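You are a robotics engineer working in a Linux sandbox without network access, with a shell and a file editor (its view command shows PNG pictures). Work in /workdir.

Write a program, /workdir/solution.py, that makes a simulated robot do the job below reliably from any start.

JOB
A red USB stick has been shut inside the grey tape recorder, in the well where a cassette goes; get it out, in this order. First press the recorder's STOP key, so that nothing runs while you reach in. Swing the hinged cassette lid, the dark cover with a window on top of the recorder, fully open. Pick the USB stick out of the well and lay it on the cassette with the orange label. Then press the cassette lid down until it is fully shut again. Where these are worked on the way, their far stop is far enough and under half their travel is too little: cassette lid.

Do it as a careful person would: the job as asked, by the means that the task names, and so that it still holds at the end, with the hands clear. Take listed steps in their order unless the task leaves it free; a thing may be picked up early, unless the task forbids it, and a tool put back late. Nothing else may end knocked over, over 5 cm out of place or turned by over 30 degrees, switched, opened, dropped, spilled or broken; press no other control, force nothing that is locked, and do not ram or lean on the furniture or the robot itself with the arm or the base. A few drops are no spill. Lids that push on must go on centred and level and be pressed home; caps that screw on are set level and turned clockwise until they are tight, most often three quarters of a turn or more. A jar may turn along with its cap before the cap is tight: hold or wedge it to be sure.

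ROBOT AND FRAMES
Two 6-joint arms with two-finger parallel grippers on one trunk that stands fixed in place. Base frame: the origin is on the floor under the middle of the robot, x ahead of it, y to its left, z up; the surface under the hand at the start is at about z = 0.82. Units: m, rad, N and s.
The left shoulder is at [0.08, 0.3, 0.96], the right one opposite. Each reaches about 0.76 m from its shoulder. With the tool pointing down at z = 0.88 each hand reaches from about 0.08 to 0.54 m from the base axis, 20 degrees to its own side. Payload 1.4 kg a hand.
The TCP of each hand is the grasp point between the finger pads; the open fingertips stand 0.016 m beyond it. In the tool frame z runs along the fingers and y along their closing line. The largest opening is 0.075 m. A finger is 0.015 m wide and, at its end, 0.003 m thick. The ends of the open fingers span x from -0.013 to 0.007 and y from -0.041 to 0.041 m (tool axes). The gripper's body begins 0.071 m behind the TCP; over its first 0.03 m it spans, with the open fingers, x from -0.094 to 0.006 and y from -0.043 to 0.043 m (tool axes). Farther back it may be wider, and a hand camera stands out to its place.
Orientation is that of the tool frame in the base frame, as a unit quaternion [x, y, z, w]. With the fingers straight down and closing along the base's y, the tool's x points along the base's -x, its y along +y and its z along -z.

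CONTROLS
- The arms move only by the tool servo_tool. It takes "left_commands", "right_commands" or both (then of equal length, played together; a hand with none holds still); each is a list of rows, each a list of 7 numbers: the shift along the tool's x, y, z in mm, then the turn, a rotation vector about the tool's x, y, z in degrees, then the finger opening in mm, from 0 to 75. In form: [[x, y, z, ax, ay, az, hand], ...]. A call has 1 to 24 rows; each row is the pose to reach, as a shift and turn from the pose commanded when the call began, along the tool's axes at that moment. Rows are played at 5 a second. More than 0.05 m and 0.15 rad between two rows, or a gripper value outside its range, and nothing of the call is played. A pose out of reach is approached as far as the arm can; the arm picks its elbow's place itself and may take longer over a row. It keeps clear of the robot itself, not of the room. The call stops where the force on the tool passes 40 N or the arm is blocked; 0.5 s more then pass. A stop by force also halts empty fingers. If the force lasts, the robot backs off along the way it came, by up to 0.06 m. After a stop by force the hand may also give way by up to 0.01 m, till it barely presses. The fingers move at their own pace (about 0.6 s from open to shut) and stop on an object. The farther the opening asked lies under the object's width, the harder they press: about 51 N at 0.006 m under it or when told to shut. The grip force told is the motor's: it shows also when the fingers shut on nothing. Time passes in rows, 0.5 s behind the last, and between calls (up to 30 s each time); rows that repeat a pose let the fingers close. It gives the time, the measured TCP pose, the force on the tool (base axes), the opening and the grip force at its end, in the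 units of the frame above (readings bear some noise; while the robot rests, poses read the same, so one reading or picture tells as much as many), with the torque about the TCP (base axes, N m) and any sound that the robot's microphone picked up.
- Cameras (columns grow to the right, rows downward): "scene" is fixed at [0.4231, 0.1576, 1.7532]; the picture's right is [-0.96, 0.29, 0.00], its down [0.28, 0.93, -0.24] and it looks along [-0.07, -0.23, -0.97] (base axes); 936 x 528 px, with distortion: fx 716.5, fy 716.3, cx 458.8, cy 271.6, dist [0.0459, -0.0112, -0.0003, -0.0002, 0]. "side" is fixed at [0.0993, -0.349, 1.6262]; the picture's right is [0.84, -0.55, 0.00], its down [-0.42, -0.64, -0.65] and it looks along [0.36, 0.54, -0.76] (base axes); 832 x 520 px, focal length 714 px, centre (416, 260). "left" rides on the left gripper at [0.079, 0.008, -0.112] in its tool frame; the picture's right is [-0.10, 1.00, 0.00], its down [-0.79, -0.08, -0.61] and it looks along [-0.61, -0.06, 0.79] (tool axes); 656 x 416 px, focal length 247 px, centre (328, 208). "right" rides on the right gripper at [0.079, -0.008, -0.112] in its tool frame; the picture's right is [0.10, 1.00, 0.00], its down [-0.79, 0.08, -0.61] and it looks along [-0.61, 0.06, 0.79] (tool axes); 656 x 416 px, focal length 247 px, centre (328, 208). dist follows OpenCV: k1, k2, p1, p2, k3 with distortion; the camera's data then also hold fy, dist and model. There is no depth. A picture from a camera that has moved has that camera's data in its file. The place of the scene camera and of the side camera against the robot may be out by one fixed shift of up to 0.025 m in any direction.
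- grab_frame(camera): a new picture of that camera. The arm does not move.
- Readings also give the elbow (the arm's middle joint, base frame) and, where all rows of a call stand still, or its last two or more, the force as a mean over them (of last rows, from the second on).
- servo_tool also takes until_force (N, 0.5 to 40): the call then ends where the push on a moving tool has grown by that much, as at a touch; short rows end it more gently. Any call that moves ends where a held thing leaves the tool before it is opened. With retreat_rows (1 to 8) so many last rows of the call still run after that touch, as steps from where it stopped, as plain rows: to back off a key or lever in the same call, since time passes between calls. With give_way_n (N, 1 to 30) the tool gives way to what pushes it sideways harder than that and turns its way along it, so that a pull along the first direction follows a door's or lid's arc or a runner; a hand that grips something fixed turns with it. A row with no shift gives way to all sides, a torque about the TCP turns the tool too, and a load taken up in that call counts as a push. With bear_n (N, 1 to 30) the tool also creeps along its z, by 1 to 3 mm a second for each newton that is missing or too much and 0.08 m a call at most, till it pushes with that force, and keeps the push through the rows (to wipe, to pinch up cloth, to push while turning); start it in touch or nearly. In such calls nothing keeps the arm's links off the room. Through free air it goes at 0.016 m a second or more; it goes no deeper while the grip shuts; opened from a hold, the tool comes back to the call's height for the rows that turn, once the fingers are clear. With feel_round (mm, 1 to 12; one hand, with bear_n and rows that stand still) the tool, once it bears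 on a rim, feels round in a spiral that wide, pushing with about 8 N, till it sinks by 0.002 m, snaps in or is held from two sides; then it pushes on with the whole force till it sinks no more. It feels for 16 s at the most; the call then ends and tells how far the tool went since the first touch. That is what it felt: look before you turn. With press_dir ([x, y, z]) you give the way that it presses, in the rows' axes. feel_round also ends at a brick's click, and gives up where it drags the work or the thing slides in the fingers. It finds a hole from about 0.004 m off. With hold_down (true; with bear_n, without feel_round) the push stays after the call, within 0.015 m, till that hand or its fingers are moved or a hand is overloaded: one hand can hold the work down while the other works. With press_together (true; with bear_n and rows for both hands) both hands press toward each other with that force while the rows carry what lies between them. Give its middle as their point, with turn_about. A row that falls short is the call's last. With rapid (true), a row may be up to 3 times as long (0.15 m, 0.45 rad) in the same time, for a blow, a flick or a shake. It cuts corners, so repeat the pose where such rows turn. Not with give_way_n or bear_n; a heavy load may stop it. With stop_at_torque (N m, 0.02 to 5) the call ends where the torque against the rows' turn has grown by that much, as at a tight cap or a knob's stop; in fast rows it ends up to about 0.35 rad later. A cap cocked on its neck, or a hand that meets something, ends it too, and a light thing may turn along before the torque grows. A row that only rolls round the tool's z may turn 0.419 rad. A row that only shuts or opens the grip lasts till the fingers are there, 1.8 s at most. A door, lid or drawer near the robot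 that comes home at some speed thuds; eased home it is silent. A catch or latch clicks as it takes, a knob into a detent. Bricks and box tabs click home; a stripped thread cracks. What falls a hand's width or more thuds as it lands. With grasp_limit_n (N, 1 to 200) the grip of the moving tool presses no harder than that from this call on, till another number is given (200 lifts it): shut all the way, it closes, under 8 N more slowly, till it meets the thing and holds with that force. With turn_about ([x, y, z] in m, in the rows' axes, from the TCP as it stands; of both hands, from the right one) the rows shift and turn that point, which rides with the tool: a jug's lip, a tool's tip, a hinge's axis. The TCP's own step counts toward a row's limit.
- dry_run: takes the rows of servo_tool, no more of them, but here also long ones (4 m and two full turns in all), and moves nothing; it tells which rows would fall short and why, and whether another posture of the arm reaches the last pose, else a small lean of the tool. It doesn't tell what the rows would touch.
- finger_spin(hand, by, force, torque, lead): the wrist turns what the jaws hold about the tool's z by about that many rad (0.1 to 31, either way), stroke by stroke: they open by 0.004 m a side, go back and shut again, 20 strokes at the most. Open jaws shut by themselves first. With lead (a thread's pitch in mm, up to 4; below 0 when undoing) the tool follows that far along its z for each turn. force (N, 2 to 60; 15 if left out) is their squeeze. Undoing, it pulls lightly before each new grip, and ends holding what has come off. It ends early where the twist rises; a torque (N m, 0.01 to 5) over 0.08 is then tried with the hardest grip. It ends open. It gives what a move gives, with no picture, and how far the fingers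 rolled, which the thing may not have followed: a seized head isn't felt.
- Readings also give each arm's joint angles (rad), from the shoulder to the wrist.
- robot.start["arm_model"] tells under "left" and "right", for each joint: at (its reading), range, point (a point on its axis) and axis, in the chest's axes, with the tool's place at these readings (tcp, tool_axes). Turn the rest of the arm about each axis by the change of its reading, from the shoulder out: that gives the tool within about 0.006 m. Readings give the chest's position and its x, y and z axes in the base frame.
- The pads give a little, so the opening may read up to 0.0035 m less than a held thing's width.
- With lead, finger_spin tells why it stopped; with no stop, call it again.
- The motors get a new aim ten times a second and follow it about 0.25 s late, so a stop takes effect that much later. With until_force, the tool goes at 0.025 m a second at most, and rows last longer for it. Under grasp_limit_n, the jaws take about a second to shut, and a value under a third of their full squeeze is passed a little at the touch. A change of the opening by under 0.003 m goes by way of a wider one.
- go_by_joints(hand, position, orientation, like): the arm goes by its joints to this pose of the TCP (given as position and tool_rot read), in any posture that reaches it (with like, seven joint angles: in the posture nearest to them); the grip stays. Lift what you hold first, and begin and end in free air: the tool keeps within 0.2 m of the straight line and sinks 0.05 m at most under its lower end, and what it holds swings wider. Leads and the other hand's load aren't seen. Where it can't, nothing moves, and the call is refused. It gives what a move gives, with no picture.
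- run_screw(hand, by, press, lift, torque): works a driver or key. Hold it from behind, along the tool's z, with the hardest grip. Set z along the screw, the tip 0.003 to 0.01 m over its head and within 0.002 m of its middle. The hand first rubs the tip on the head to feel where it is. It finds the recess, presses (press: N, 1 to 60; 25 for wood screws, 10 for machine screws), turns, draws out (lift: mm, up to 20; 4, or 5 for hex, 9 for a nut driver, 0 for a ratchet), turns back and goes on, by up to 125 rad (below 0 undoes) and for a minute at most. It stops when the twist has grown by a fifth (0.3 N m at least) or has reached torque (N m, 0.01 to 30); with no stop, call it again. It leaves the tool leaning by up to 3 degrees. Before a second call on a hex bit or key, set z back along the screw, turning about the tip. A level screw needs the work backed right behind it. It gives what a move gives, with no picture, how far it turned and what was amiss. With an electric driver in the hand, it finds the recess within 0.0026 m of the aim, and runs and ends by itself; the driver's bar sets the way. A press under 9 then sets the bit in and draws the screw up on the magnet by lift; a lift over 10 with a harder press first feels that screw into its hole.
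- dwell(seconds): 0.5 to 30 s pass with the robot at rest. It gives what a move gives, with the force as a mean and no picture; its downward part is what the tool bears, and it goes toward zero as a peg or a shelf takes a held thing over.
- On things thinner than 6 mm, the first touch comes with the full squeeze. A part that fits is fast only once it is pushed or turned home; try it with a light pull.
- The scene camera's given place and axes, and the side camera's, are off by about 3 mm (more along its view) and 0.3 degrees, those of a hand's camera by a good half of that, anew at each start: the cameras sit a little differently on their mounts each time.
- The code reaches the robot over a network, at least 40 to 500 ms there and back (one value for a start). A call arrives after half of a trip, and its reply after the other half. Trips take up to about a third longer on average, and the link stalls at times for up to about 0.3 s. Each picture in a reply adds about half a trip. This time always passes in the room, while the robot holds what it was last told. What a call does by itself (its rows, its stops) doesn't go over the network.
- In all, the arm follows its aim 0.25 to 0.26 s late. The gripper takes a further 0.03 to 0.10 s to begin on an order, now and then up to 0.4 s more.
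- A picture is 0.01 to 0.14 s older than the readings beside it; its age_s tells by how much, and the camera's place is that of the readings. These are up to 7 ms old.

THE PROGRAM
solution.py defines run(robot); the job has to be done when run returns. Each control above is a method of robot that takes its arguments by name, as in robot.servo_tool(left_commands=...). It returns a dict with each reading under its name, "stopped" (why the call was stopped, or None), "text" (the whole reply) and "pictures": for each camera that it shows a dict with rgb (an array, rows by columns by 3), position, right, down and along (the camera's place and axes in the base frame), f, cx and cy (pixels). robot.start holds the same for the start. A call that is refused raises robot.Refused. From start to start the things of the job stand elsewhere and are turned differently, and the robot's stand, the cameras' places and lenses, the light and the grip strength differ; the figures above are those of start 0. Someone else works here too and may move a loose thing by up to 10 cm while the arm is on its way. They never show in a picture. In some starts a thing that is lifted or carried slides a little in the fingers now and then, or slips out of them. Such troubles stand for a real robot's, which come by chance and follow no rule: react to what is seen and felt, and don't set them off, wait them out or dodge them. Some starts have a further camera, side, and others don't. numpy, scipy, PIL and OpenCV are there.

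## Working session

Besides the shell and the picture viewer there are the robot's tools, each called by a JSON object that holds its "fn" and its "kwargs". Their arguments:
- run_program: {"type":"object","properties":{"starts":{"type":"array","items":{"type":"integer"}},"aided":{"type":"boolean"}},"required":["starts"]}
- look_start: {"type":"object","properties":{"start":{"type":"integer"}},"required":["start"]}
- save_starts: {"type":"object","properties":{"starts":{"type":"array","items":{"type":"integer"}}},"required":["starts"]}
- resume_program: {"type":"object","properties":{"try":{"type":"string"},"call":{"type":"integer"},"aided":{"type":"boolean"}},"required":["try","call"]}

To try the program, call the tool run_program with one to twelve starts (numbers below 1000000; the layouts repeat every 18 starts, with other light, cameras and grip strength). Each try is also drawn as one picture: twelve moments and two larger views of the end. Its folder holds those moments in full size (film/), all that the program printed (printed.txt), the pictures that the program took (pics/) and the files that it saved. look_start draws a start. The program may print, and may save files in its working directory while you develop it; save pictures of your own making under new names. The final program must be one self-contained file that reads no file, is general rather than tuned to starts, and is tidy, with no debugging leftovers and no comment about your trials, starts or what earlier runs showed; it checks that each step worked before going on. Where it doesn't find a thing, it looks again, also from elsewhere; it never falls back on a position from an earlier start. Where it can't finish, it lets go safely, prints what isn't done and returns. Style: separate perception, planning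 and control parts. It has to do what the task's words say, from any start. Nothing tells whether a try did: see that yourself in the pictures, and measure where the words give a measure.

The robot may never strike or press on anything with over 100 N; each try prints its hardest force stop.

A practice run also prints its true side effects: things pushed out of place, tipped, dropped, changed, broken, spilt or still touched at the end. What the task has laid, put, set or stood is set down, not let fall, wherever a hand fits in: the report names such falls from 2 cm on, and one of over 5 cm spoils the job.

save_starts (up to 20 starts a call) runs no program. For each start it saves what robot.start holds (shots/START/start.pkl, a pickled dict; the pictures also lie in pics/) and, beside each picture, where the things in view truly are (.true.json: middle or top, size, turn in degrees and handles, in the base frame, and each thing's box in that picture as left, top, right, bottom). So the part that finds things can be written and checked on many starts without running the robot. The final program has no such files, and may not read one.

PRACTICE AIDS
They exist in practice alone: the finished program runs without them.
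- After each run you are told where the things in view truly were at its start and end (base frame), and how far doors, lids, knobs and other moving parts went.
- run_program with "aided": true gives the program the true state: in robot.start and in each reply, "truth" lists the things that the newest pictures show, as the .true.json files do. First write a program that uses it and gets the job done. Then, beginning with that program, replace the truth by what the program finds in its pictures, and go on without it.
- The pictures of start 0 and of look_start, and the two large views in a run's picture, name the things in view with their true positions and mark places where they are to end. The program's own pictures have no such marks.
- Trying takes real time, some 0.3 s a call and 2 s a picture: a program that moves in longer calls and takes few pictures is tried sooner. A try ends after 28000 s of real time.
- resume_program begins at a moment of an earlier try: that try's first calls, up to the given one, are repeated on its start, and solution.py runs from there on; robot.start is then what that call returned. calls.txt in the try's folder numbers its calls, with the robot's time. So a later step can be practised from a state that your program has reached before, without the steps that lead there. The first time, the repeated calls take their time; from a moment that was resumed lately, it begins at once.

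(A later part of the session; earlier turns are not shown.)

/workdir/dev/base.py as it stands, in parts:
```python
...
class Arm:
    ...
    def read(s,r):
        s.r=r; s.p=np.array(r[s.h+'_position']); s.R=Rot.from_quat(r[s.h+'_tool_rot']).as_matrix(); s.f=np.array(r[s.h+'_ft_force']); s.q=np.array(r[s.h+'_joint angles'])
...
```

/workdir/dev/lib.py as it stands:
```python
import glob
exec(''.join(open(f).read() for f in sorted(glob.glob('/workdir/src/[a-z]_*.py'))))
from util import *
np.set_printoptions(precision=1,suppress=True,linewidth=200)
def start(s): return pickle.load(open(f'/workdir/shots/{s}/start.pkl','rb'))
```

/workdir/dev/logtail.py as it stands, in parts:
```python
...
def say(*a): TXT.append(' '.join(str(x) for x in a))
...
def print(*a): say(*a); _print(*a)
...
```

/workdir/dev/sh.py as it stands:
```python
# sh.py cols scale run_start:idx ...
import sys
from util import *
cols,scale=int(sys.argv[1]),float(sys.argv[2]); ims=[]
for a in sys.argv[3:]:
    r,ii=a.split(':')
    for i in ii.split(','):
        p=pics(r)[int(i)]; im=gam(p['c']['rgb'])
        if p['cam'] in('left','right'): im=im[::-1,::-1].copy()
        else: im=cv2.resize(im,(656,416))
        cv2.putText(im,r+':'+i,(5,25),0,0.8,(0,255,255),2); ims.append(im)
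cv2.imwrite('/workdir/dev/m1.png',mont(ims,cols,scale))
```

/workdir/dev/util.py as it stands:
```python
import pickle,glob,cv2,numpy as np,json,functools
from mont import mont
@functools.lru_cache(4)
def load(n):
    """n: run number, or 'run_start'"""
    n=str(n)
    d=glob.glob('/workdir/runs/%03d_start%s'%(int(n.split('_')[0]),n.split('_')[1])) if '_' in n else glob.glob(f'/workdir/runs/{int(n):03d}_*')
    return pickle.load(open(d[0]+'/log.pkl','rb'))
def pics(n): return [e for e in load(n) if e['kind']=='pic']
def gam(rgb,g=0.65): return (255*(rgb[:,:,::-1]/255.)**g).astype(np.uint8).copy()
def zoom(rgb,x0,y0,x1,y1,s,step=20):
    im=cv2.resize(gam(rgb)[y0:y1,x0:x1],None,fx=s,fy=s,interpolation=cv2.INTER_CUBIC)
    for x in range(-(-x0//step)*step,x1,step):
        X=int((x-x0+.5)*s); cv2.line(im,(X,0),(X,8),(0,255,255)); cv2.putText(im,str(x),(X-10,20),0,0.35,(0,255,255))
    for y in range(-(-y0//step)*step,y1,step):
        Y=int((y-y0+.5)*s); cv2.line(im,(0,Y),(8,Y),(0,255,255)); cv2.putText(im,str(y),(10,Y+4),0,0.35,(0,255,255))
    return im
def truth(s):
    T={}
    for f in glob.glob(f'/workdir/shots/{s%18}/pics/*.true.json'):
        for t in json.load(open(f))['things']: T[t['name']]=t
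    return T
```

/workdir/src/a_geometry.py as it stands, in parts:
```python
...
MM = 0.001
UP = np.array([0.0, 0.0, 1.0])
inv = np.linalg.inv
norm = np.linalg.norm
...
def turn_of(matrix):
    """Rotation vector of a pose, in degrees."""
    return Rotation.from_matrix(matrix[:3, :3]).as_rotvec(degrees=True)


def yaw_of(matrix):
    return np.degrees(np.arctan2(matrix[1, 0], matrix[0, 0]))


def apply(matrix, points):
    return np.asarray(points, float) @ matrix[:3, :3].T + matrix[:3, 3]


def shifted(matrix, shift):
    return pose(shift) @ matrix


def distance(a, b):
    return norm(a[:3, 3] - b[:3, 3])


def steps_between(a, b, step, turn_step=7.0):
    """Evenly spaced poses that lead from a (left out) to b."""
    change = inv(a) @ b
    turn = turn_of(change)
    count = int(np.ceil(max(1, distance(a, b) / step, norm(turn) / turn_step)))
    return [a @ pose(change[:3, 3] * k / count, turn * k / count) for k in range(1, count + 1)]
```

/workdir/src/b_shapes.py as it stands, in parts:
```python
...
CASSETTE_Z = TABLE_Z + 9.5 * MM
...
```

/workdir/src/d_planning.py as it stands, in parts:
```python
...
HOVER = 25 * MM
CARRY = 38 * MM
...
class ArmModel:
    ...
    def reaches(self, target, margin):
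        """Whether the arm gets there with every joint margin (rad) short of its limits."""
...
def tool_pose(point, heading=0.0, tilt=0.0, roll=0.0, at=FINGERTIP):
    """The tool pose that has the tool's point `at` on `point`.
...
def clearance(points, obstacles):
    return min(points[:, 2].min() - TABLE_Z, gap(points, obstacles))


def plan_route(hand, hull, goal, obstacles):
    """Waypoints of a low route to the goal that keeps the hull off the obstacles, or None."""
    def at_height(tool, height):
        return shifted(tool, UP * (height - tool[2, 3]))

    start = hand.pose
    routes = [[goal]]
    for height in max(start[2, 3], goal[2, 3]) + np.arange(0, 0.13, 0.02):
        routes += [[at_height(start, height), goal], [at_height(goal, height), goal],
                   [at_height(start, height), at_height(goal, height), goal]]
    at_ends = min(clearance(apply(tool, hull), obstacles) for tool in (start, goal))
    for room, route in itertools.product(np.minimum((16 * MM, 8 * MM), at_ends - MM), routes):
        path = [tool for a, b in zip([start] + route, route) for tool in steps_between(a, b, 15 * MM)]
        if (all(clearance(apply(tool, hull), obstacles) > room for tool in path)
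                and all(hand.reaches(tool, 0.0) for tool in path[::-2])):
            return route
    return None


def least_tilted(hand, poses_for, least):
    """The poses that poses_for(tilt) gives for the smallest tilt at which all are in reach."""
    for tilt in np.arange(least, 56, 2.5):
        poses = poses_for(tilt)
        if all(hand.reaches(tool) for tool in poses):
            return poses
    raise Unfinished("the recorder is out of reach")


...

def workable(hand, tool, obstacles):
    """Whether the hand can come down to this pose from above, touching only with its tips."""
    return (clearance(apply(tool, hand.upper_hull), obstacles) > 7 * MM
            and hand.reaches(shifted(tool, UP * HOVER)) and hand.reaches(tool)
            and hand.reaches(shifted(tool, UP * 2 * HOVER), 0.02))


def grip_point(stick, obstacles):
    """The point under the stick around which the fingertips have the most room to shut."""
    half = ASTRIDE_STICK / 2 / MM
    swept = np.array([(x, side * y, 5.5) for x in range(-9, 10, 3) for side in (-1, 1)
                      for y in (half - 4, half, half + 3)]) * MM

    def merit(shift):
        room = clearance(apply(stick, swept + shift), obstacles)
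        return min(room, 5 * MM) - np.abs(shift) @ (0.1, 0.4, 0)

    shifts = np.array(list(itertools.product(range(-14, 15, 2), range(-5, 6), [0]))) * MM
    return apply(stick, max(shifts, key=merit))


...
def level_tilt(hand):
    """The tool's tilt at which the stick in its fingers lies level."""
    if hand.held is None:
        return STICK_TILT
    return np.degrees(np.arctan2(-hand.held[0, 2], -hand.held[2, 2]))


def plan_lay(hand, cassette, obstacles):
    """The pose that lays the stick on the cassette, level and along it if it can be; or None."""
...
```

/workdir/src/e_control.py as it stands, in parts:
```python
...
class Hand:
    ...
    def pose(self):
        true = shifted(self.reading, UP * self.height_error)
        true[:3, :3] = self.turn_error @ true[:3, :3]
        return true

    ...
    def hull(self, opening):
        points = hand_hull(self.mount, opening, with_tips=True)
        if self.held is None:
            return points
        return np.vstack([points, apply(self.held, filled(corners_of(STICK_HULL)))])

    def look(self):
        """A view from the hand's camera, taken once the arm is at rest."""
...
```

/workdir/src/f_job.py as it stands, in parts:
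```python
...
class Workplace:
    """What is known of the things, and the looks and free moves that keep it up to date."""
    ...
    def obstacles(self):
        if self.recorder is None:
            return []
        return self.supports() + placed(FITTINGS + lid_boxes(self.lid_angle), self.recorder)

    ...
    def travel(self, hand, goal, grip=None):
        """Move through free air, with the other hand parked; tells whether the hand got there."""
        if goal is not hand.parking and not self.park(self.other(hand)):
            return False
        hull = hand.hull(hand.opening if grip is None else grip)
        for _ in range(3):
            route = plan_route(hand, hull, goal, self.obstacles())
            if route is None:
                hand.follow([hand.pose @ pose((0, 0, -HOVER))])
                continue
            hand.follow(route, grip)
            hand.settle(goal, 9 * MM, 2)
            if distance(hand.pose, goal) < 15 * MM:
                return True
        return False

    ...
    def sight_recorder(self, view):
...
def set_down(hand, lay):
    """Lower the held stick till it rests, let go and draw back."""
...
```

```bash
cd /workdir/dev && export OMP_NUM_THREADS=1 && cat > t32.py <<'E'
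from lib import *
import types
rb=types.SimpleNamespace(start=start(0)); pl=Workplace(rb); h=pl.left
pl.recorder=pose((.5496,.079,.865)); pl.cassette=pose((.4447,-.0756,CASSETTE_Z),(0,0,79)); pl.lid_angle=105; O=pl.obstacles()
e=[e for e in load('10_108') if e['kind']=='go' and e['r']['clock']==95.0][0]
h.reading=e['reading']; h.height_error=-.0035; h.turn_error=pose(turn=(-.5,1.7,-.7))[:3,:3]; h.opening=.017
stick=pose((.5395,.0914,.8573+.038),(0,0,93)); h.held=inv(h.pose)@stick
lay=plan_lay(h,pl.cassette,O); goal=shifted(lay,UP*CARRY); hull=h.hull(.017); print(yaw_of(lay)%360-180, plan_route(h,hull,goal,O))
s=h.pose
for dz in (0,.02,.04,.06):
    at=lambda t:shifted(t,UP*(s[2,3]+dz-t[2,3]))
    route=[at(s),at(goal),goal]
    path=[t for a,b in zip([s]+route,route) for t in steps_between(a,b,.02)]
    print(dz,' '.join('%.0f%s'%(1000*clearance(apply(t,hull),O),'' if h.reaches(t,0) else 'X') for t in path))
E
python3 t32.py
```

```text
-89.32152906191283 [array([[-0. ,  1. ,  0. ,  0.4],
       [ 0.9,  0. , -0.5, -0.1],
       [-0.5,  0. , -0.9,  0.9],
       [ 0. ,  0. ,  0. ,  1. ]]), array([[-0. ,  1. ,  0. ,  0.4],
       [ 0.9,  0. , -0.5, -0.1],
       [-0.5,  0. , -0.9,  0.9],
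       [ 0. ,  0. ,  0. ,  1. ]])]
0 23 29 27 19 16 17 17 17 22 35 44 37 33
0.02 30 33 42 43 38 36 37 37 37 40 48 60 47 38 33
0.04 31 35 39X 47X 53 57 56 57 57 57 59 65 75 62 49 38 33
0.06 31 36X 40X 41X 50X 58X 68X 76X 77X 77X 77X 78X 83X 91X 77X 64 50 38 33
```

```bash
cd /workdir/dev && export OMP_NUM_THREADS=1 && sed -i 's/lay=plan_lay(h,pl.cassette,O);/lay=tool_pose(pl.cassette[:3,3],-104,30);/; s/print(yaw_of(lay)%360-180, plan_route(h,hull,goal,O))/print(plan_route(h,hull,goal,O) is not None)/' t32.py && python3 t32.py; grep -A8 "l 95.0 6" ../runs/010_start108/log.txt | cut -c1-150
```

```text
False
0 23 28 27 19 16 17 17 17 23 35 45X 36 32
0.02 30 33 41 42 38 36 37 37 37 40X 49X 60X 48X 37 32
0.04 31 35 39X 48X 54X 57X 56X 57X 57X 57X 59X 66X 76X 63X 49X 38 32
0.06 31 36X 40X 41X 50X 60X 68X 76X 77X 77X 77X 79X 84X 92X 77X 64X 50X 38 32
  l 95.0 6 [540.2  80.3 895.1] lag [ 0.4 -0.1 -0.1] f [-10.5   4.   -3. ] q [0.84, 1.14] op 17.1 24.7  
plan_lay ('[444.7 -75.6 829.5]', 'tilt 30', 'head -104', 'lean 0')
plan_route None
  l 97.2 1 [538.4  91.2 910.5] lag [-0.3 -1.8 -6.2] f [-3.9 -0.6 -3.1] q [0.77, 1.22] op 17.1 24.8  
plan_route None
  l 99.4 1 [535.9 103.4 926.8] lag [-1.1 -0.3 -5.4] f [-6.9  1.6 -3.5] q [0.7, 1.31] op 17.1 24.4  
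plan_route None
  l 101.7 1 [533.4 115.8 946.5] lag [-1.4  0.  -2. ] f [-7.9  2.1 -4.4] q [0.61, 1.41] op 17.1 24.5  
plan_relay ('[538.3 -71.  820. ]', 'tilt 40', 'head 0', 'lean 0')
```

```bash
cd /workdir && python3 - <<'E'
p='src/d_planning.py'; s=open(p).read()
old=s[s.index('def plan_route'):s.index('def least_tilted')]
new='''def plan_route(hand, goal, opening, obstacles):
    """Waypoints to the goal, with as short and low a raised stretch as clears all; or None."""
    start, hull = hand.pose, hand.hull(opening)

    def raised(share, height):
        tool = between(start, goal, share)
        return shifted(tool, UP * (height - tool[2, 3]))

    heights = max(start[2, 3], goal[2, 3]) + np.arange(0, 0.13, 0.02)
    stretches = sorted(itertools.combinations_with_replacement(np.linspace(0, 1, 4), 2), key=np.ptp)
    routes = [[goal]] + [[raised(share, height) for share in np.unique(stretch)] + [goal]
                         for height in heights for stretch in stretches]
    at_ends = min(clearance(apply(tool, hull), obstacles) for tool in (start, goal))
    rooms = np.unique(np.minimum((8 * MM, 16 * MM), at_ends - MM))[::-1]
    for room, route in itertools.product(rooms, routes):
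        path = [tool for leg in zip([start] + route, route) for tool in steps_between(*leg, 12 * MM)]
        if (all(clearance(apply(tool, hull), obstacles) > room for tool in path)
                and all(hand.reaches(tool, 0.0) for tool in path[::-2])):
            return route
    return None


'''
s=s.replace(old,new)
old=s[s.index('def workable'):s.index('def grip_point')]
new='''def workable(hand, tool, obstacles):
    """Whether the hand can bring what it holds down to this pose, touching only with its tips."""
    return (clearance(apply(tool, hand.upper_hull), obstacles) > 7 * MM
            and hand.reaches(shifted(tool, UP * HOVER)) and hand.reaches(tool)
            and hand.reaches(shifted(tool, UP * 2 * HOVER), 0.02)
            and (hand.held is None
                 or bool(plan_route(hand, shifted(tool, UP * CARRY), hand.opening, obstacles))))


'''
s=s.replace(old,new); open(p,'w').write(s)
p='src/a_geometry.py'; s=open(p).read()
old=s[s.index('def steps_between'):]
new='''def between(a, b, share):
    """The pose that lies this share of the way from a to b."""
    change = inv(a) @ b
    return a @ pose(change[:3, 3] * share, turn_of(change) * share)


def steps_between(a, b, step, turn_step=7.0):
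    """Evenly spaced poses that lead from a (left out) to b."""
    count = int(np.ceil(max(1, distance(a, b) / step, norm(turn_of(inv(a) @ b)) / turn_step)))
    return [between(a, b, k / count) for k in range(1, count + 1)]


'''
open(p,'w').write(s.replace(old,new))
p='src/f_job.py'; s=open(p).read()
s=s.replace('''        hull = hand.hull(hand.opening if grip is None else grip)
        for _ in range(3):
            route = plan_route(hand, hull, goal, self.obstacles())
''','''        for _ in range(3):
            route = plan_route(hand, goal, hand.opening if grip is None else grip, self.obstacles())
''')
open(p,'w').write(s)
E
cat > dev/trial.py <<'E'

# Practice only: give the program a wrong belief, or have it set the stick down at an awkward place first.
_CASE={}
_lay=lay_on_cassette
def lay_on_cassette(place,hand):
    c=_CASE.pop('spot',None)
    if c is None: return _lay(place,hand)
    frame,p,head=c; F=getattr(place,frame)
    lay=tool_pose(apply(F,np.array(p)*MM),head,level_tilt(hand))
    say('TRIAL set down at',c,place.travel(hand,shifted(lay,UP*CARRY)))
    place.sight_recorder(hand.look()); lay=tool_pose(apply(getattr(place,frame),np.array(p)*MM),head,level_tilt(hand))
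    set_down(hand,lay); place.travel(hand,tool_pose(place.cassette[:3,3]+UP*.05,-50,30)); return True
_survey=Workplace.survey
def _s(place):
    _survey(place)
    if 'cas' in _CASE: place.cassette=shifted(place.cassette,_CASE['cas'])@pose(turn=(0,0,25))
    if 'rec' in _CASE: place.recorder=shifted(place.recorder,_CASE['rec'])@pose(turn=(0,0,12))
Workplace.survey=_s
_run2=run
def run(robot):
    yaw=round([t for t in robot.start['truth'] if t['name']=='orange cassette'][0]['yaw'])
    _CASE.update({
      -52:dict(spot=('recorder',(-52,-20,0),-90),cas=(-.07,-.07,0)),      # layout 2: on the top
      -62:dict(spot=('recorder',(-20,-100,-45),-10),rec=(.03,.09,0)),     # layout 3: along the wall
      130:dict(spot=('recorder',(-9,-58,-2.7),-90),cas=(.08,-.05,0)),     # layout 11: over the rim
      -117:dict(spot=('cassette',(0,36,0),-30),rec=(-.07,-.06,0)),        # layout 10: over the cassette's edge
      90:dict(spot=('recorder',(-40,-125,-45),-55)),                      # layout 13: towards the wall
    }.get(yaw,{}))
    _run2(robot)
E
bash dev/build.sh dev/logtail.py dev/trial.py && echo ok
```

```text
ok
```

{"fn": "run_program", "kwargs": {"starts": [218,327,767,658,49], "aided": true}}

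```text
start 218: the program ran to its end; ended at 135 s after 113 calls; force stops 0; side effects: none; picture: runs/011_start218/film.png
truly, at the start (base frame, m): tape stop key middle [0.393, 0.113, 0.868], slid to -0.0 (shut 0.0, open 0.002); cassette lid middle [0.491, 0.13, 0.873], turned to -0.0 degrees (shut 0.0, open 105.0); usb stick middle [0.491, 0.135, 0.862], turned -89.0 degrees; orange cassette middle [0.468, -0.1, 0.825], turned -52.0 degrees; tape play key middle [0.393, 0.181, 0.868], slid to -0.0 (shut 0.0, open 0.002); crumpled lyric sheet middle [0.54, 0.305, 0.841], turned -90.0 degrees; tape rewind key middle [0.393, 0.147, 0.868], slid to -0.0 (shut 0.0, open 0.002); green-tipped rechargeable cell middle [0.554, -0.292, 0.827], turned -82.0 degrees; green-tipped rechargeable cell middle [0.563, -0.332, 0.827], turned -102.0 degrees; tape recorder middle [0.5, 0.13, 0.849], turned -90.0 degrees; tape record key middle [0.393, 0.079, 0.868], slid to -0.0 (shut 0.0, open 0.002); tape volume knob middle [0.432, 0.078, 0.871], turned to 135.0 degrees (shut 0.0, open 270.0); tempo knob middle [0.664, -0.266, 0.853], turned to 68.0 degrees (shut 0.0, open 270.0); metronome start key middle [0.66, -0.229, 0.847], slid to -0.0 (shut 0.0, open 0.002); metronome middle [0.68, -0.25, 0.833], turned -90.0 degrees; yellow lead plug middle [0.568, -0.07, 0.826], turned -90.0 degrees
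truly, at the end (base frame, m): tape stop key middle [0.393, 0.113, 0.868], slid to -0.0 (shut 0.0, open 0.002); cassette lid middle [0.541, 0.13, 0.917], turned to 105.0 degrees (shut 0.0, open 105.0); usb stick middle [0.45, 0.11, 0.87], turned -90.0 degrees; orange cassette middle [0.468, -0.1, 0.825], turned -52.0 degrees; tape play key middle [0.393, 0.181, 0.868], slid to -0.0 (shut 0.0, open 0.002); tape rewind key middle [0.393, 0.147, 0.868], slid to -0.0 (shut 0.0, open 0.002); crumpled lyric sheet middle [0.54, 0.305, 0.841], turned -90.0 degrees; tape record key middle [0.393, 0.079, 0.868], slid to -0.0 (shut 0.0, open 0.002); tape volume knob middle [0.432, 0.078, 0.871], turned to 135.0 degrees (shut 0.0, open 270.0); headphone plug middle [0.55, -0.418, 0.826], turned -90.0 degrees; tape recorder middle [0.5, 0.13, 0.849], turned -90.0 degrees; green-tipped rechargeable cell middle [0.563, -0.332, 0.827], turned -102.0 degrees; green-tipped rechargeable cell middle [0.554, -0.292, 0.827], turned -82.0 degrees; headphone cord middle [0.596, -0.523, 0.823]; guitar pick middle [0.628, -0.366, 0.821], turned -60.0 degrees; tempo knob middle [0.664, -0.266, 0.853], turned to 68.0 degrees (shut 0.0, open 270.0)
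truly, parts that move: tape stop key slides from 0 (shut) to 2 (open) mm: -0 at the start, -0 to 2 on the way, -0 at the end; cassette lid turns from 0 (shut) to 105 (open) degrees: -0 at the start, -0 to 105 on the way, 105 at the end; tape play key slides from 0 (shut) to 2 (open) mm: -0 at the start, -0 to -0 on the way, -0 at the end; tape rewind key slides from 0 (shut) to 2 (open) mm: -0 at the start, -0 to -0 on the way, -0 at the end; tape record key slides from 0 (shut) to 2 (open) mm: -0 at the start, -0 to -0 on the way, -0 at the end; tape volume knob turns from 0 (shut) to 270 (open) degrees: 135 at the start, 135 to 135 on the way, 135 at the end; tempo knob turns from 0 (shut) to 270 (open) degrees: 68 at the start, 68 to 68 on the way, 68 at the end; metronome start key slides from 0 (shut) to 2 (open) mm: -0 at the start, -0 to -0 on the way, -0 at the end
Done: find the things
Done: press STOP
Done: open the lid
Not done: lay the stick on the cassette, shut the lid, see that the stick is still in place (the USB stick is nowhere to be seen).

start 327: the program ran to its end; ended at 179 s after 168 calls; force stops 0; side effects: none; picture: runs/011_start327/film.png
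truly, at the start (base frame, m): tape stop key middle [0.393, 0.113, 0.868], slid to -0.0 (shut 0.0, open 0.002); cassette lid middle [0.491, 0.13, 0.873], turned to -0.0 degrees (shut 0.0, open 105.0); usb stick middle [0.491, 0.135, 0.862], turned -89.0 degrees; orange cassette middle [0.323, -0.086, 0.825], turned -62.0 degrees; tape play key middle [0.393, 0.181, 0.868], slid to -0.0 (shut 0.0, open 0.002); crumpled lyric sheet middle [0.54, 0.305, 0.841], turned -90.0 degrees; tape rewind key middle [0.393, 0.147, 0.868], slid to -0.0 (shut 0.0, open 0.002); green-tipped rechargeable cell middle [0.554, -0.292, 0.827], turned -82.0 degrees; green-tipped rechargeable cell middle [0.563, -0.332, 0.827], turned -102.0 degrees; tape recorder middle [0.5, 0.13, 0.849], turned -90.0 degrees; tape record key middle [0.393, 0.079, 0.868], slid to -0.0 (shut 0.0, open 0.002); tape volume knob middle [0.432, 0.078, 0.871], turned to 135.0 degrees (shut 0.0, open 270.0); tempo knob middle [0.664, -0.266, 0.853], turned to 68.0 degrees (shut 0.0, open 270.0); metronome start key middle [0.66, -0.229, 0.847], slid to -0.0 (shut 0.0, open 0.002); metronome middle [0.68, -0.25, 0.833], turned -90.0 degrees; yellow lead plug middle [0.568, -0.07, 0.826], turned -90.0 degrees
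truly, at the end (base frame, m): tape stop key middle [0.394, 0.12, 0.868], slid to -0.0 (shut 0.0, open 0.002); cassette lid middle [0.492, 0.135, 0.873], turned to -0.0 degrees (shut 0.0, open 105.0); usb stick middle [0.326, -0.092, 0.835], turned -57.0 degrees; orange cassette middle [0.323, -0.086, 0.825], turned -62.0 degrees; tape play key middle [0.395, 0.188, 0.868], slid to -0.0 (shut 0.0, open 0.002); tape rewind key middle [0.394, 0.154, 0.868], slid to -0.0 (shut 0.0, open 0.002); tape record key middle [0.393, 0.086, 0.868], slid to -0.0 (shut 0.0, open 0.002); crumpled lyric sheet middle [0.54, 0.305, 0.841], turned -90.0 degrees; tape volume knob middle [0.432, 0.084, 0.871], turned to 135.0 degrees (shut 0.0, open 270.0); headphone plug middle [0.55, -0.418, 0.826], turned -90.0 degrees; tape recorder middle [0.501, 0.135, 0.849], turned -91.0 degrees; green-tipped rechargeable cell middle [0.563, -0.332, 0.827], turned -102.0 degrees; green-tipped rechargeable cell middle [0.554, -0.292, 0.827], turned -82.0 degrees; headphone cord middle [0.596, -0.523, 0.823]; guitar pick middle [0.628, -0.366, 0.821], turned -60.0 degrees; tempo knob middle [0.664, -0.266, 0.853], turned to 68.0 degrees (shut 0.0, open 270.0)
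truly, parts that move: tape stop key slides from 0 (shut) to 2 (open) mm: -0 at the start, -0 to 2 on the way, -0 at the end; cassette lid turns from 0 (shut) to 105 (open) degrees: -0 at the start, -0 to 105 on the way, -0 at the end; tape play key slides from 0 (shut) to 2 (open) mm: -0 at the start, -0 to -0 on the way, -0 at the end; tape rewind key slides from 0 (shut) to 2 (open) mm: -0 at the start, -0 to -0 on the way, -0 at the end; tape record key slides from 0 (shut) to 2 (open) mm: -0 at the start, -0 to -0 on the way, -0 at the end; tape volume knob turns from 0 (shut) to 270 (open) degrees: 135 at the start, 135 to 135 on the way, 135 at the end; tempo knob turns from 0 (shut) to 270 (open) degrees: 68 at the start, 68 to 68 on the way, 68 at the end; metronome start key slides from 0 (shut) to 2 (open) mm: -0 at the start, -0 to -0 on the way, -0 at the end
Done: find the things
Done: press STOP
Done: open the lid
Done: lay the stick on the cassette
Done: shut the lid
Done: see that the stick is still in place

start 767: the program ran to its end; ended at 160 s after 155 calls; force stops 0; side effects: none; picture: runs/011_start767/film.png
truly, at the start (base frame, m): tape stop key middle [0.443, 0.163, 0.868], slid to -0.0 (shut 0.0, open 0.002); cassette lid middle [0.541, 0.18, 0.873], turned to -0.0 degrees (shut 0.0, open 105.0); usb stick middle [0.541, 0.185, 0.862], turned -89.0 degrees; orange cassette middle [0.38, 0.001, 0.825], turned 130.0 degrees; tape play key middle [0.443, 0.231, 0.868], slid to -0.0 (shut 0.0, open 0.002); tape rewind key middle [0.443, 0.197, 0.868], slid to -0.0 (shut 0.0, open 0.002); tape record key middle [0.443, 0.129, 0.868], slid to -0.0 (shut 0.0, open 0.002); tape volume knob middle [0.482, 0.128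, 0.871], turned to 135.0 degrees (shut 0.0, open 270.0); tape recorder middle [0.55, 0.18, 0.849], turned -90.0 degrees; crumpled lyric sheet middle [0.59, 0.355, 0.841], turned -90.0 degrees; headphone plug middle [0.6, -0.368, 0.826], turned -90.0 degrees; green-tipped rechargeable cell middle [0.604, -0.242, 0.827], turned -82.0 degrees; green-tipped rechargeable cell middle [0.613, -0.282, 0.827], turned -102.0 degrees; guitar pick middle [0.678, -0.316, 0.821], turned -60.0 degrees; headphone cord middle [0.646, -0.473, 0.823]; red lead plug middle [0.608, 0.06, 0.826], turned -90.0 degrees
truly, at the end (base frame, m): tape stop key middle [0.443, 0.163, 0.868], slid to -0.0 (shut 0.0, open 0.002); cassette lid middle [0.541, 0.18, 0.873], turned to -0.0 degrees (shut 0.0, open 105.0); usb stick middle [0.384, -0.008, 0.835], turned -43.0 degrees; orange cassette middle [0.378, -0.004, 0.825], turned 129.0 degrees; tape play key middle [0.443, 0.231, 0.868], slid to -0.0 (shut 0.0, open 0.002); tape rewind key middle [0.443, 0.197, 0.868], slid to -0.0 (shut 0.0, open 0.002); tape record key middle [0.443, 0.129, 0.868], slid to -0.0 (shut 0.0, open 0.002); tape volume knob middle [0.482, 0.128, 0.871], turned to 135.0 degrees (shut 0.0, open 270.0); tape recorder middle [0.55, 0.18, 0.849], turned -90.0 degrees; crumpled lyric sheet middle [0.59, 0.355, 0.841], turned -90.0 degrees; headphone plug middle [0.6, -0.368, 0.826], turned -90.0 degrees; green-tipped rechargeable cell middle [0.613, -0.282, 0.827], turned -102.0 degrees; green-tipped rechargeable cell middle [0.604, -0.242, 0.827], turned -82.0 degrees; headphone cord middle [0.646, -0.473, 0.823]; guitar pick middle [0.678, -0.316, 0.821], turned -60.0 degrees; red lead plug middle [0.608, 0.06, 0.826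], turned -90.0 degrees
truly, parts that move: tape stop key slides from 0 (shut) to 2 (open) mm: -0 at the start, -0 to 2 on the way, -0 at the end; cassette lid turns from 0 (shut) to 105 (open) degrees: -0 at the start, -0 to 105 on the way, -0 at the end; tape play key slides from 0 (shut) to 2 (open) mm: -0 at the start, -0 to -0 on the way, -0 at the end; tape rewind key slides from 0 (shut) to 2 (open) mm: -0 at the start, -0 to -0 on the way, -0 at the end; tape record key slides from 0 (shut) to 2 (open) mm: -0 at the start, -0 to -0 on the way, -0 at the end; tape volume knob turns from 0 (shut) to 270 (open) degrees: 135 at the start, 135 to 135 on the way, 135 at the end; tempo knob turns from 0 (shut) to 270 (open) degrees: 68 at the start, 68 to 68 on the way, 68 at the end; metronome start key slides from 0 (shut) to 2 (open) mm: -0 at the start, -0 to -0 on the way, -0 at the end
Done: find the things
Done: press STOP
Done: open the lid
Done: lay the stick on the cassette
Done: shut the lid
Done: see that the stick is still in place

start 658: the program ran to its end; ended at 189 s after 156 calls; force stops 0; side effects: none; picture: runs/011_start658/film.png
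truly, at the start (base frame, m): tape stop key middle [0.443, 0.163, 0.868], slid to -0.0 (shut 0.0, open 0.002); cassette lid middle [0.541, 0.18, 0.873], turned to -0.0 degrees (shut 0.0, open 105.0); usb stick middle [0.541, 0.185, 0.862], turned -89.0 degrees; orange cassette middle [0.35, -0.08, 0.825], turned -117.0 degrees; tape play key middle [0.443, 0.231, 0.868], slid to -0.0 (shut 0.0, open 0.002); tape rewind key middle [0.443, 0.197, 0.868], slid to -0.0 (shut 0.0, open 0.002); tape record key middle [0.443, 0.129, 0.868], slid to -0.0 (shut 0.0, open 0.002); tape volume knob middle [0.482, 0.128, 0.871], turned to 135.0 degrees (shut 0.0, open 270.0); tape recorder middle [0.55, 0.18, 0.849], turned -90.0 degrees; crumpled lyric sheet middle [0.59, 0.355, 0.841], turned -90.0 degrees; headphone plug middle [0.6, -0.368, 0.826], turned -90.0 degrees; green-tipped rechargeable cell middle [0.604, -0.242, 0.827], turned -82.0 degrees; green-tipped rechargeable cell middle [0.613, -0.282, 0.827], turned -102.0 degrees; guitar pick middle [0.678, -0.316, 0.821], turned -60.0 degrees; headphone cord middle [0.646, -0.473, 0.823]; red lead plug middle [0.608, 0.06, 0.826], turned -90.0 degrees
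truly, at the end (base frame, m): tape stop key middle [0.443, 0.163, 0.868], slid to -0.0 (shut 0.0, open 0.002); cassette lid middle [0.591, 0.18, 0.917], turned to 105.0 degrees (shut 0.0, open 105.0); usb stick middle [0.398, -0.095, 0.83], turned -32.0 degrees; orange cassette middle [0.349, -0.079, 0.825], turned -117.0 degrees; tape play key middle [0.443, 0.231, 0.868], slid to -0.0 (shut 0.0, open 0.002); tape rewind key middle [0.443, 0.197, 0.868], slid to -0.0 (shut 0.0, open 0.002); tape record key middle [0.443, 0.129, 0.868], slid to -0.0 (shut 0.0, open 0.002); tape volume knob middle [0.482, 0.128, 0.871], turned to 135.0 degrees (shut 0.0, open 270.0); tape recorder middle [0.55, 0.18, 0.849], turned -90.0 degrees; crumpled lyric sheet middle [0.59, 0.355, 0.841], turned -90.0 degrees; headphone plug middle [0.6, -0.368, 0.826], turned -90.0 degrees; green-tipped rechargeable cell middle [0.613, -0.282, 0.827], turned -102.0 degrees; green-tipped rechargeable cell middle [0.604, -0.242, 0.827], turned -82.0 degrees; headphone cord middle [0.646, -0.473, 0.823]; guitar pick middle [0.678, -0.316, 0.821], turned -60.0 degrees; red lead plug middle [0.608, 0.06, 0.826], turned -90.0 degrees
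truly, parts that move: tape stop key slides from 0 (shut) to 2 (open) mm: -0 at the start, -0 to 2 on the way, -0 at the end; cassette lid turns from 0 (shut) to 105 (open) degrees: -0 at the start, -0 to 105 on the way, 105 at the end; tape play key slides from 0 (shut) to 2 (open) mm: -0 at the start, -0 to -0 on the way, -0 at the end; tape rewind key slides from 0 (shut) to 2 (open) mm: -0 at the start, -0 to -0 on the way, -0 at the end; tape record key slides from 0 (shut) to 2 (open) mm: -0 at the start, -0 to -0 on the way, -0 at the end; tape volume knob turns from 0 (shut) to 270 (open) degrees: 135 at the start, 135 to 135 on the way, 135 at the end; tempo knob turns from 0 (shut) to 270 (open) degrees: 68 at the start, 68 to 68 on the way, 68 at the end; metronome start key slides from 0 (shut) to 2 (open) mm: -0 at the start, -0 to -0 on the way, -0 at the end
Done: find the things
Done: press STOP
Done: open the lid
Not done: lay the stick on the cassette, shut the lid, see that the stick is still in place (the stick doesn't get onto the cassette).

start 49: the program ran to its end; ended at 182 s after 144 calls; force stops 0; side effects: none; picture: runs/011_start49/film.png
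truly, at the start (base frame, m): tape stop key middle [0.393, 0.113, 0.868], slid to -0.0 (shut 0.0, open 0.002); cassette lid middle [0.491, 0.13, 0.873], turned to -0.0 degrees (shut 0.0, open 105.0); usb stick middle [0.491, 0.135, 0.862], turned -89.0 degrees; orange cassette middle [0.309, -0.085, 0.825], turned 90.0 degrees; tape play key middle [0.393, 0.181, 0.868], slid to -0.0 (shut 0.0, open 0.002); tape rewind key middle [0.393, 0.147, 0.868], slid to -0.0 (shut 0.0, open 0.002); crumpled lyric sheet middle [0.54, 0.305, 0.841], turned -90.0 degrees; green-tipped rechargeable cell middle [0.554, -0.292, 0.827], turned -82.0 degrees; green-tipped rechargeable cell middle [0.563, -0.332, 0.827], turned -102.0 degrees; tape recorder middle [0.5, 0.13, 0.849], turned -90.0 degrees; headphone plug middle [0.55, -0.418, 0.826], turned -90.0 degrees; tape record key middle [0.393, 0.079, 0.868], slid to -0.0 (shut 0.0, open 0.002); tape volume knob middle [0.432, 0.078, 0.871], turned to 135.0 degrees (shut 0.0, open 270.0); guitar pick middle [0.628, -0.366, 0.821], turned -60.0 degrees; tempo knob middle [0.664, -0.266, 0.853], turned to 68.0 degrees (shut 0.0, open 270.0); metronome start key middle [0.66, -0.229, 0.847], slid to -0.0 (shut 0.0, open 0.002)
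truly, at the end (base frame, m): tape stop key middle [0.393, 0.113, 0.868], slid to -0.0 (shut 0.0, open 0.002); cassette lid middle [0.491, 0.13, 0.873], turned to -0.0 degrees (shut 0.0, open 105.0); usb stick middle [0.311, -0.096, 0.835], turned -86.0 degrees; orange cassette middle [0.309, -0.085, 0.825], turned 90.0 degrees; tape play key middle [0.393, 0.181, 0.868], slid to -0.0 (shut 0.0, open 0.002); tape rewind key middle [0.393, 0.147, 0.868], slid to -0.0 (shut 0.0, open 0.002); crumpled lyric sheet middle [0.54, 0.305, 0.841], turned -90.0 degrees; tape record key middle [0.393, 0.079, 0.868], slid to -0.0 (shut 0.0, open 0.002); tape volume knob middle [0.432, 0.078, 0.871], turned to 135.0 degrees (shut 0.0, open 270.0); headphone plug middle [0.55, -0.418, 0.826], turned -90.0 degrees; tape recorder middle [0.5, 0.13, 0.849], turned -90.0 degrees; green-tipped rechargeable cell middle [0.563, -0.332, 0.827], turned -102.0 degrees; green-tipped rechargeable cell middle [0.554, -0.292, 0.827], turned -82.0 degrees; headphone cord middle [0.596, -0.523, 0.823]; guitar pick middle [0.628, -0.366, 0.821], turned -60.0 degrees; tempo knob middle [0.664, -0.266, 0.853], turned to 68.0 degrees (shut 0.0, open 270.0)
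truly, parts that move: tape stop key slides from 0 (shut) to 2 (open) mm: -0 at the start, -0 to 2 on the way, -0 at the end; cassette lid turns from 0 (shut) to 105 (open) degrees: -0 at the start, -0 to 105 on the way, -0 at the end; tape play key slides from 0 (shut) to 2 (open) mm: -0 at the start, -0 to -0 on the way, -0 at the end; tape rewind key slides from 0 (shut) to 2 (open) mm: -0 at the start, -0 to -0 on the way, -0 at the end; tape record key slides from 0 (shut) to 2 (open) mm: -0 at the start, -0 to -0 on the way, -0 at the end; tape volume knob turns from 0 (shut) to 270 (open) degrees: 135 at the start, 135 to 135 on the way, 135 at the end; tempo knob turns from 0 (shut) to 270 (open) degrees: 68 at the start, 68 to 68 on the way, 68 at the end; metronome start key slides from 0 (shut) to 2 (open) mm: -0 at the start, -0 to -0 on the way, -0 at the end
Done: find the things
Done: press STOP
Done: open the lid
Done: lay the stick on the cassette
Done: shut the lid
Done: see that the stick is still in place
```

```bash
cd /workdir && for s in 218 658; do echo == $s; awk '/TRIAL/,0' runs/011_start$s/log.txt | grep -E '^(PIC|find_sticks|plan_grasp|plan_route None|touch|set_grip)' | sed -E "s/\('tap.*//" | cut -c1-130 | head -22; done
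```

```text
== 218
PIC 11 left 105.0 ('usb', [0.452, 0.114, 0.905], -89.0, 2) 
touch_down (True, '[ 0.1 -0.5  0.9]')
set_grip 28.1
PIC 12 left 105.0 ('usb', [0.45, 0.11, 0.87], -90.0, 0) 
find_sticks []
PIC 13 scene 105.0 ('usb', [0.45, 0.11, 0.87], -90.0, 0) 
find_sticks []
PIC 14 side 105.0 ('usb', [0.45, 0.11, 0.87], -90.0, 0) 
find_sticks ['[450.3 112.3 865. ] 90']
PIC 15 left 105.0 ('usb', [0.45, 0.11, 0.87], -90.0, 0) 
find_sticks []
PIC 16 scene 105.0 ('usb', [0.45, 0.11, 0.87], -90.0, 0) 
find_sticks ['[447.3 110.9 865. ] 90']
PIC 17 side 105.0 ('usb', [0.45, 0.11, 0.87], -90.0, 0) 
find_sticks ['[450.5 112.1 865. ] 90']
PIC 18 left 105.0 ('usb', [0.45, 0.11, 0.87], -90.0, 0) 
find_sticks ['[451.7 108.9 865. ] 106']
PIC 19 left 105.0 ('usb', [0.45, 0.11, 0.87], -90.0, 0) 
find_sticks ['[449.4 107.8 865. ] 91']
PIC 20 left 105.0 ('usb', [0.45, 0.11, 0.87], -90.0, 0) 
find_sticks ['[444.7  99.3 865. ] 110']
PIC 21 left 105.0 ('usb', [0.45, 0.11, 0.87], -90.0, 0) 
== 658
PIC 13 left 105.0 ('usb', [0.388, -0.088, 0.872], -30.0, 5) 
touch_down (True, '[ 0.7 -1.2  7.3]')
set_grip 17.4
touch_down (True, '[ 1.2 -2.7  5.4]')
set_grip 28.6
PIC 14 left 105.0 ('usb', [0.398, -0.095, 0.83], -32.0, 16) 
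find_sticks []
PIC 15 scene 105.0 ('usb', [0.398, -0.095, 0.83], -32.0, 16) 
find_sticks []
PIC 16 side 105.0 ('usb', [0.398, -0.095, 0.83], -32.0, 16) 
find_sticks ['[382.7 -98.6 820. ] 154']
plan_grasp ('[ 389.9 -102.1  820. ]', 'tilt 30', 'head -25', 'lean -2')
plan_grasp ('[ 389.9 -102.1  820. ]', 'tilt 30', 'head -25', 'lean -2')
PIC 17 left 105.0 ('usb', [0.398, -0.095, 0.83], -32.0, 16) 
find_sticks []
PIC 18 left 105.0 ('usb', [0.398, -0.095, 0.83], -32.0, 16) 
find_sticks []
PIC 19 scene 105.0 ('usb', [0.398, -0.095, 0.83], -32.0, 16) 
find_sticks []
PIC 20 side 105.0 ('usb', [0.398, -0.095, 0.83], -32.0, 16) 
find_sticks ['[383.1 -98.8 820. ] 153']
plan_grasp ('[ 388.4 -101.5  820. ]', 'tilt 30', 'head -25', 'lean -2')
```

```bash
cd /workdir && python3 dev/sh.py 2 0.8 11_218:13,16 11_658:14,15 && echo done
```

```text
done
```

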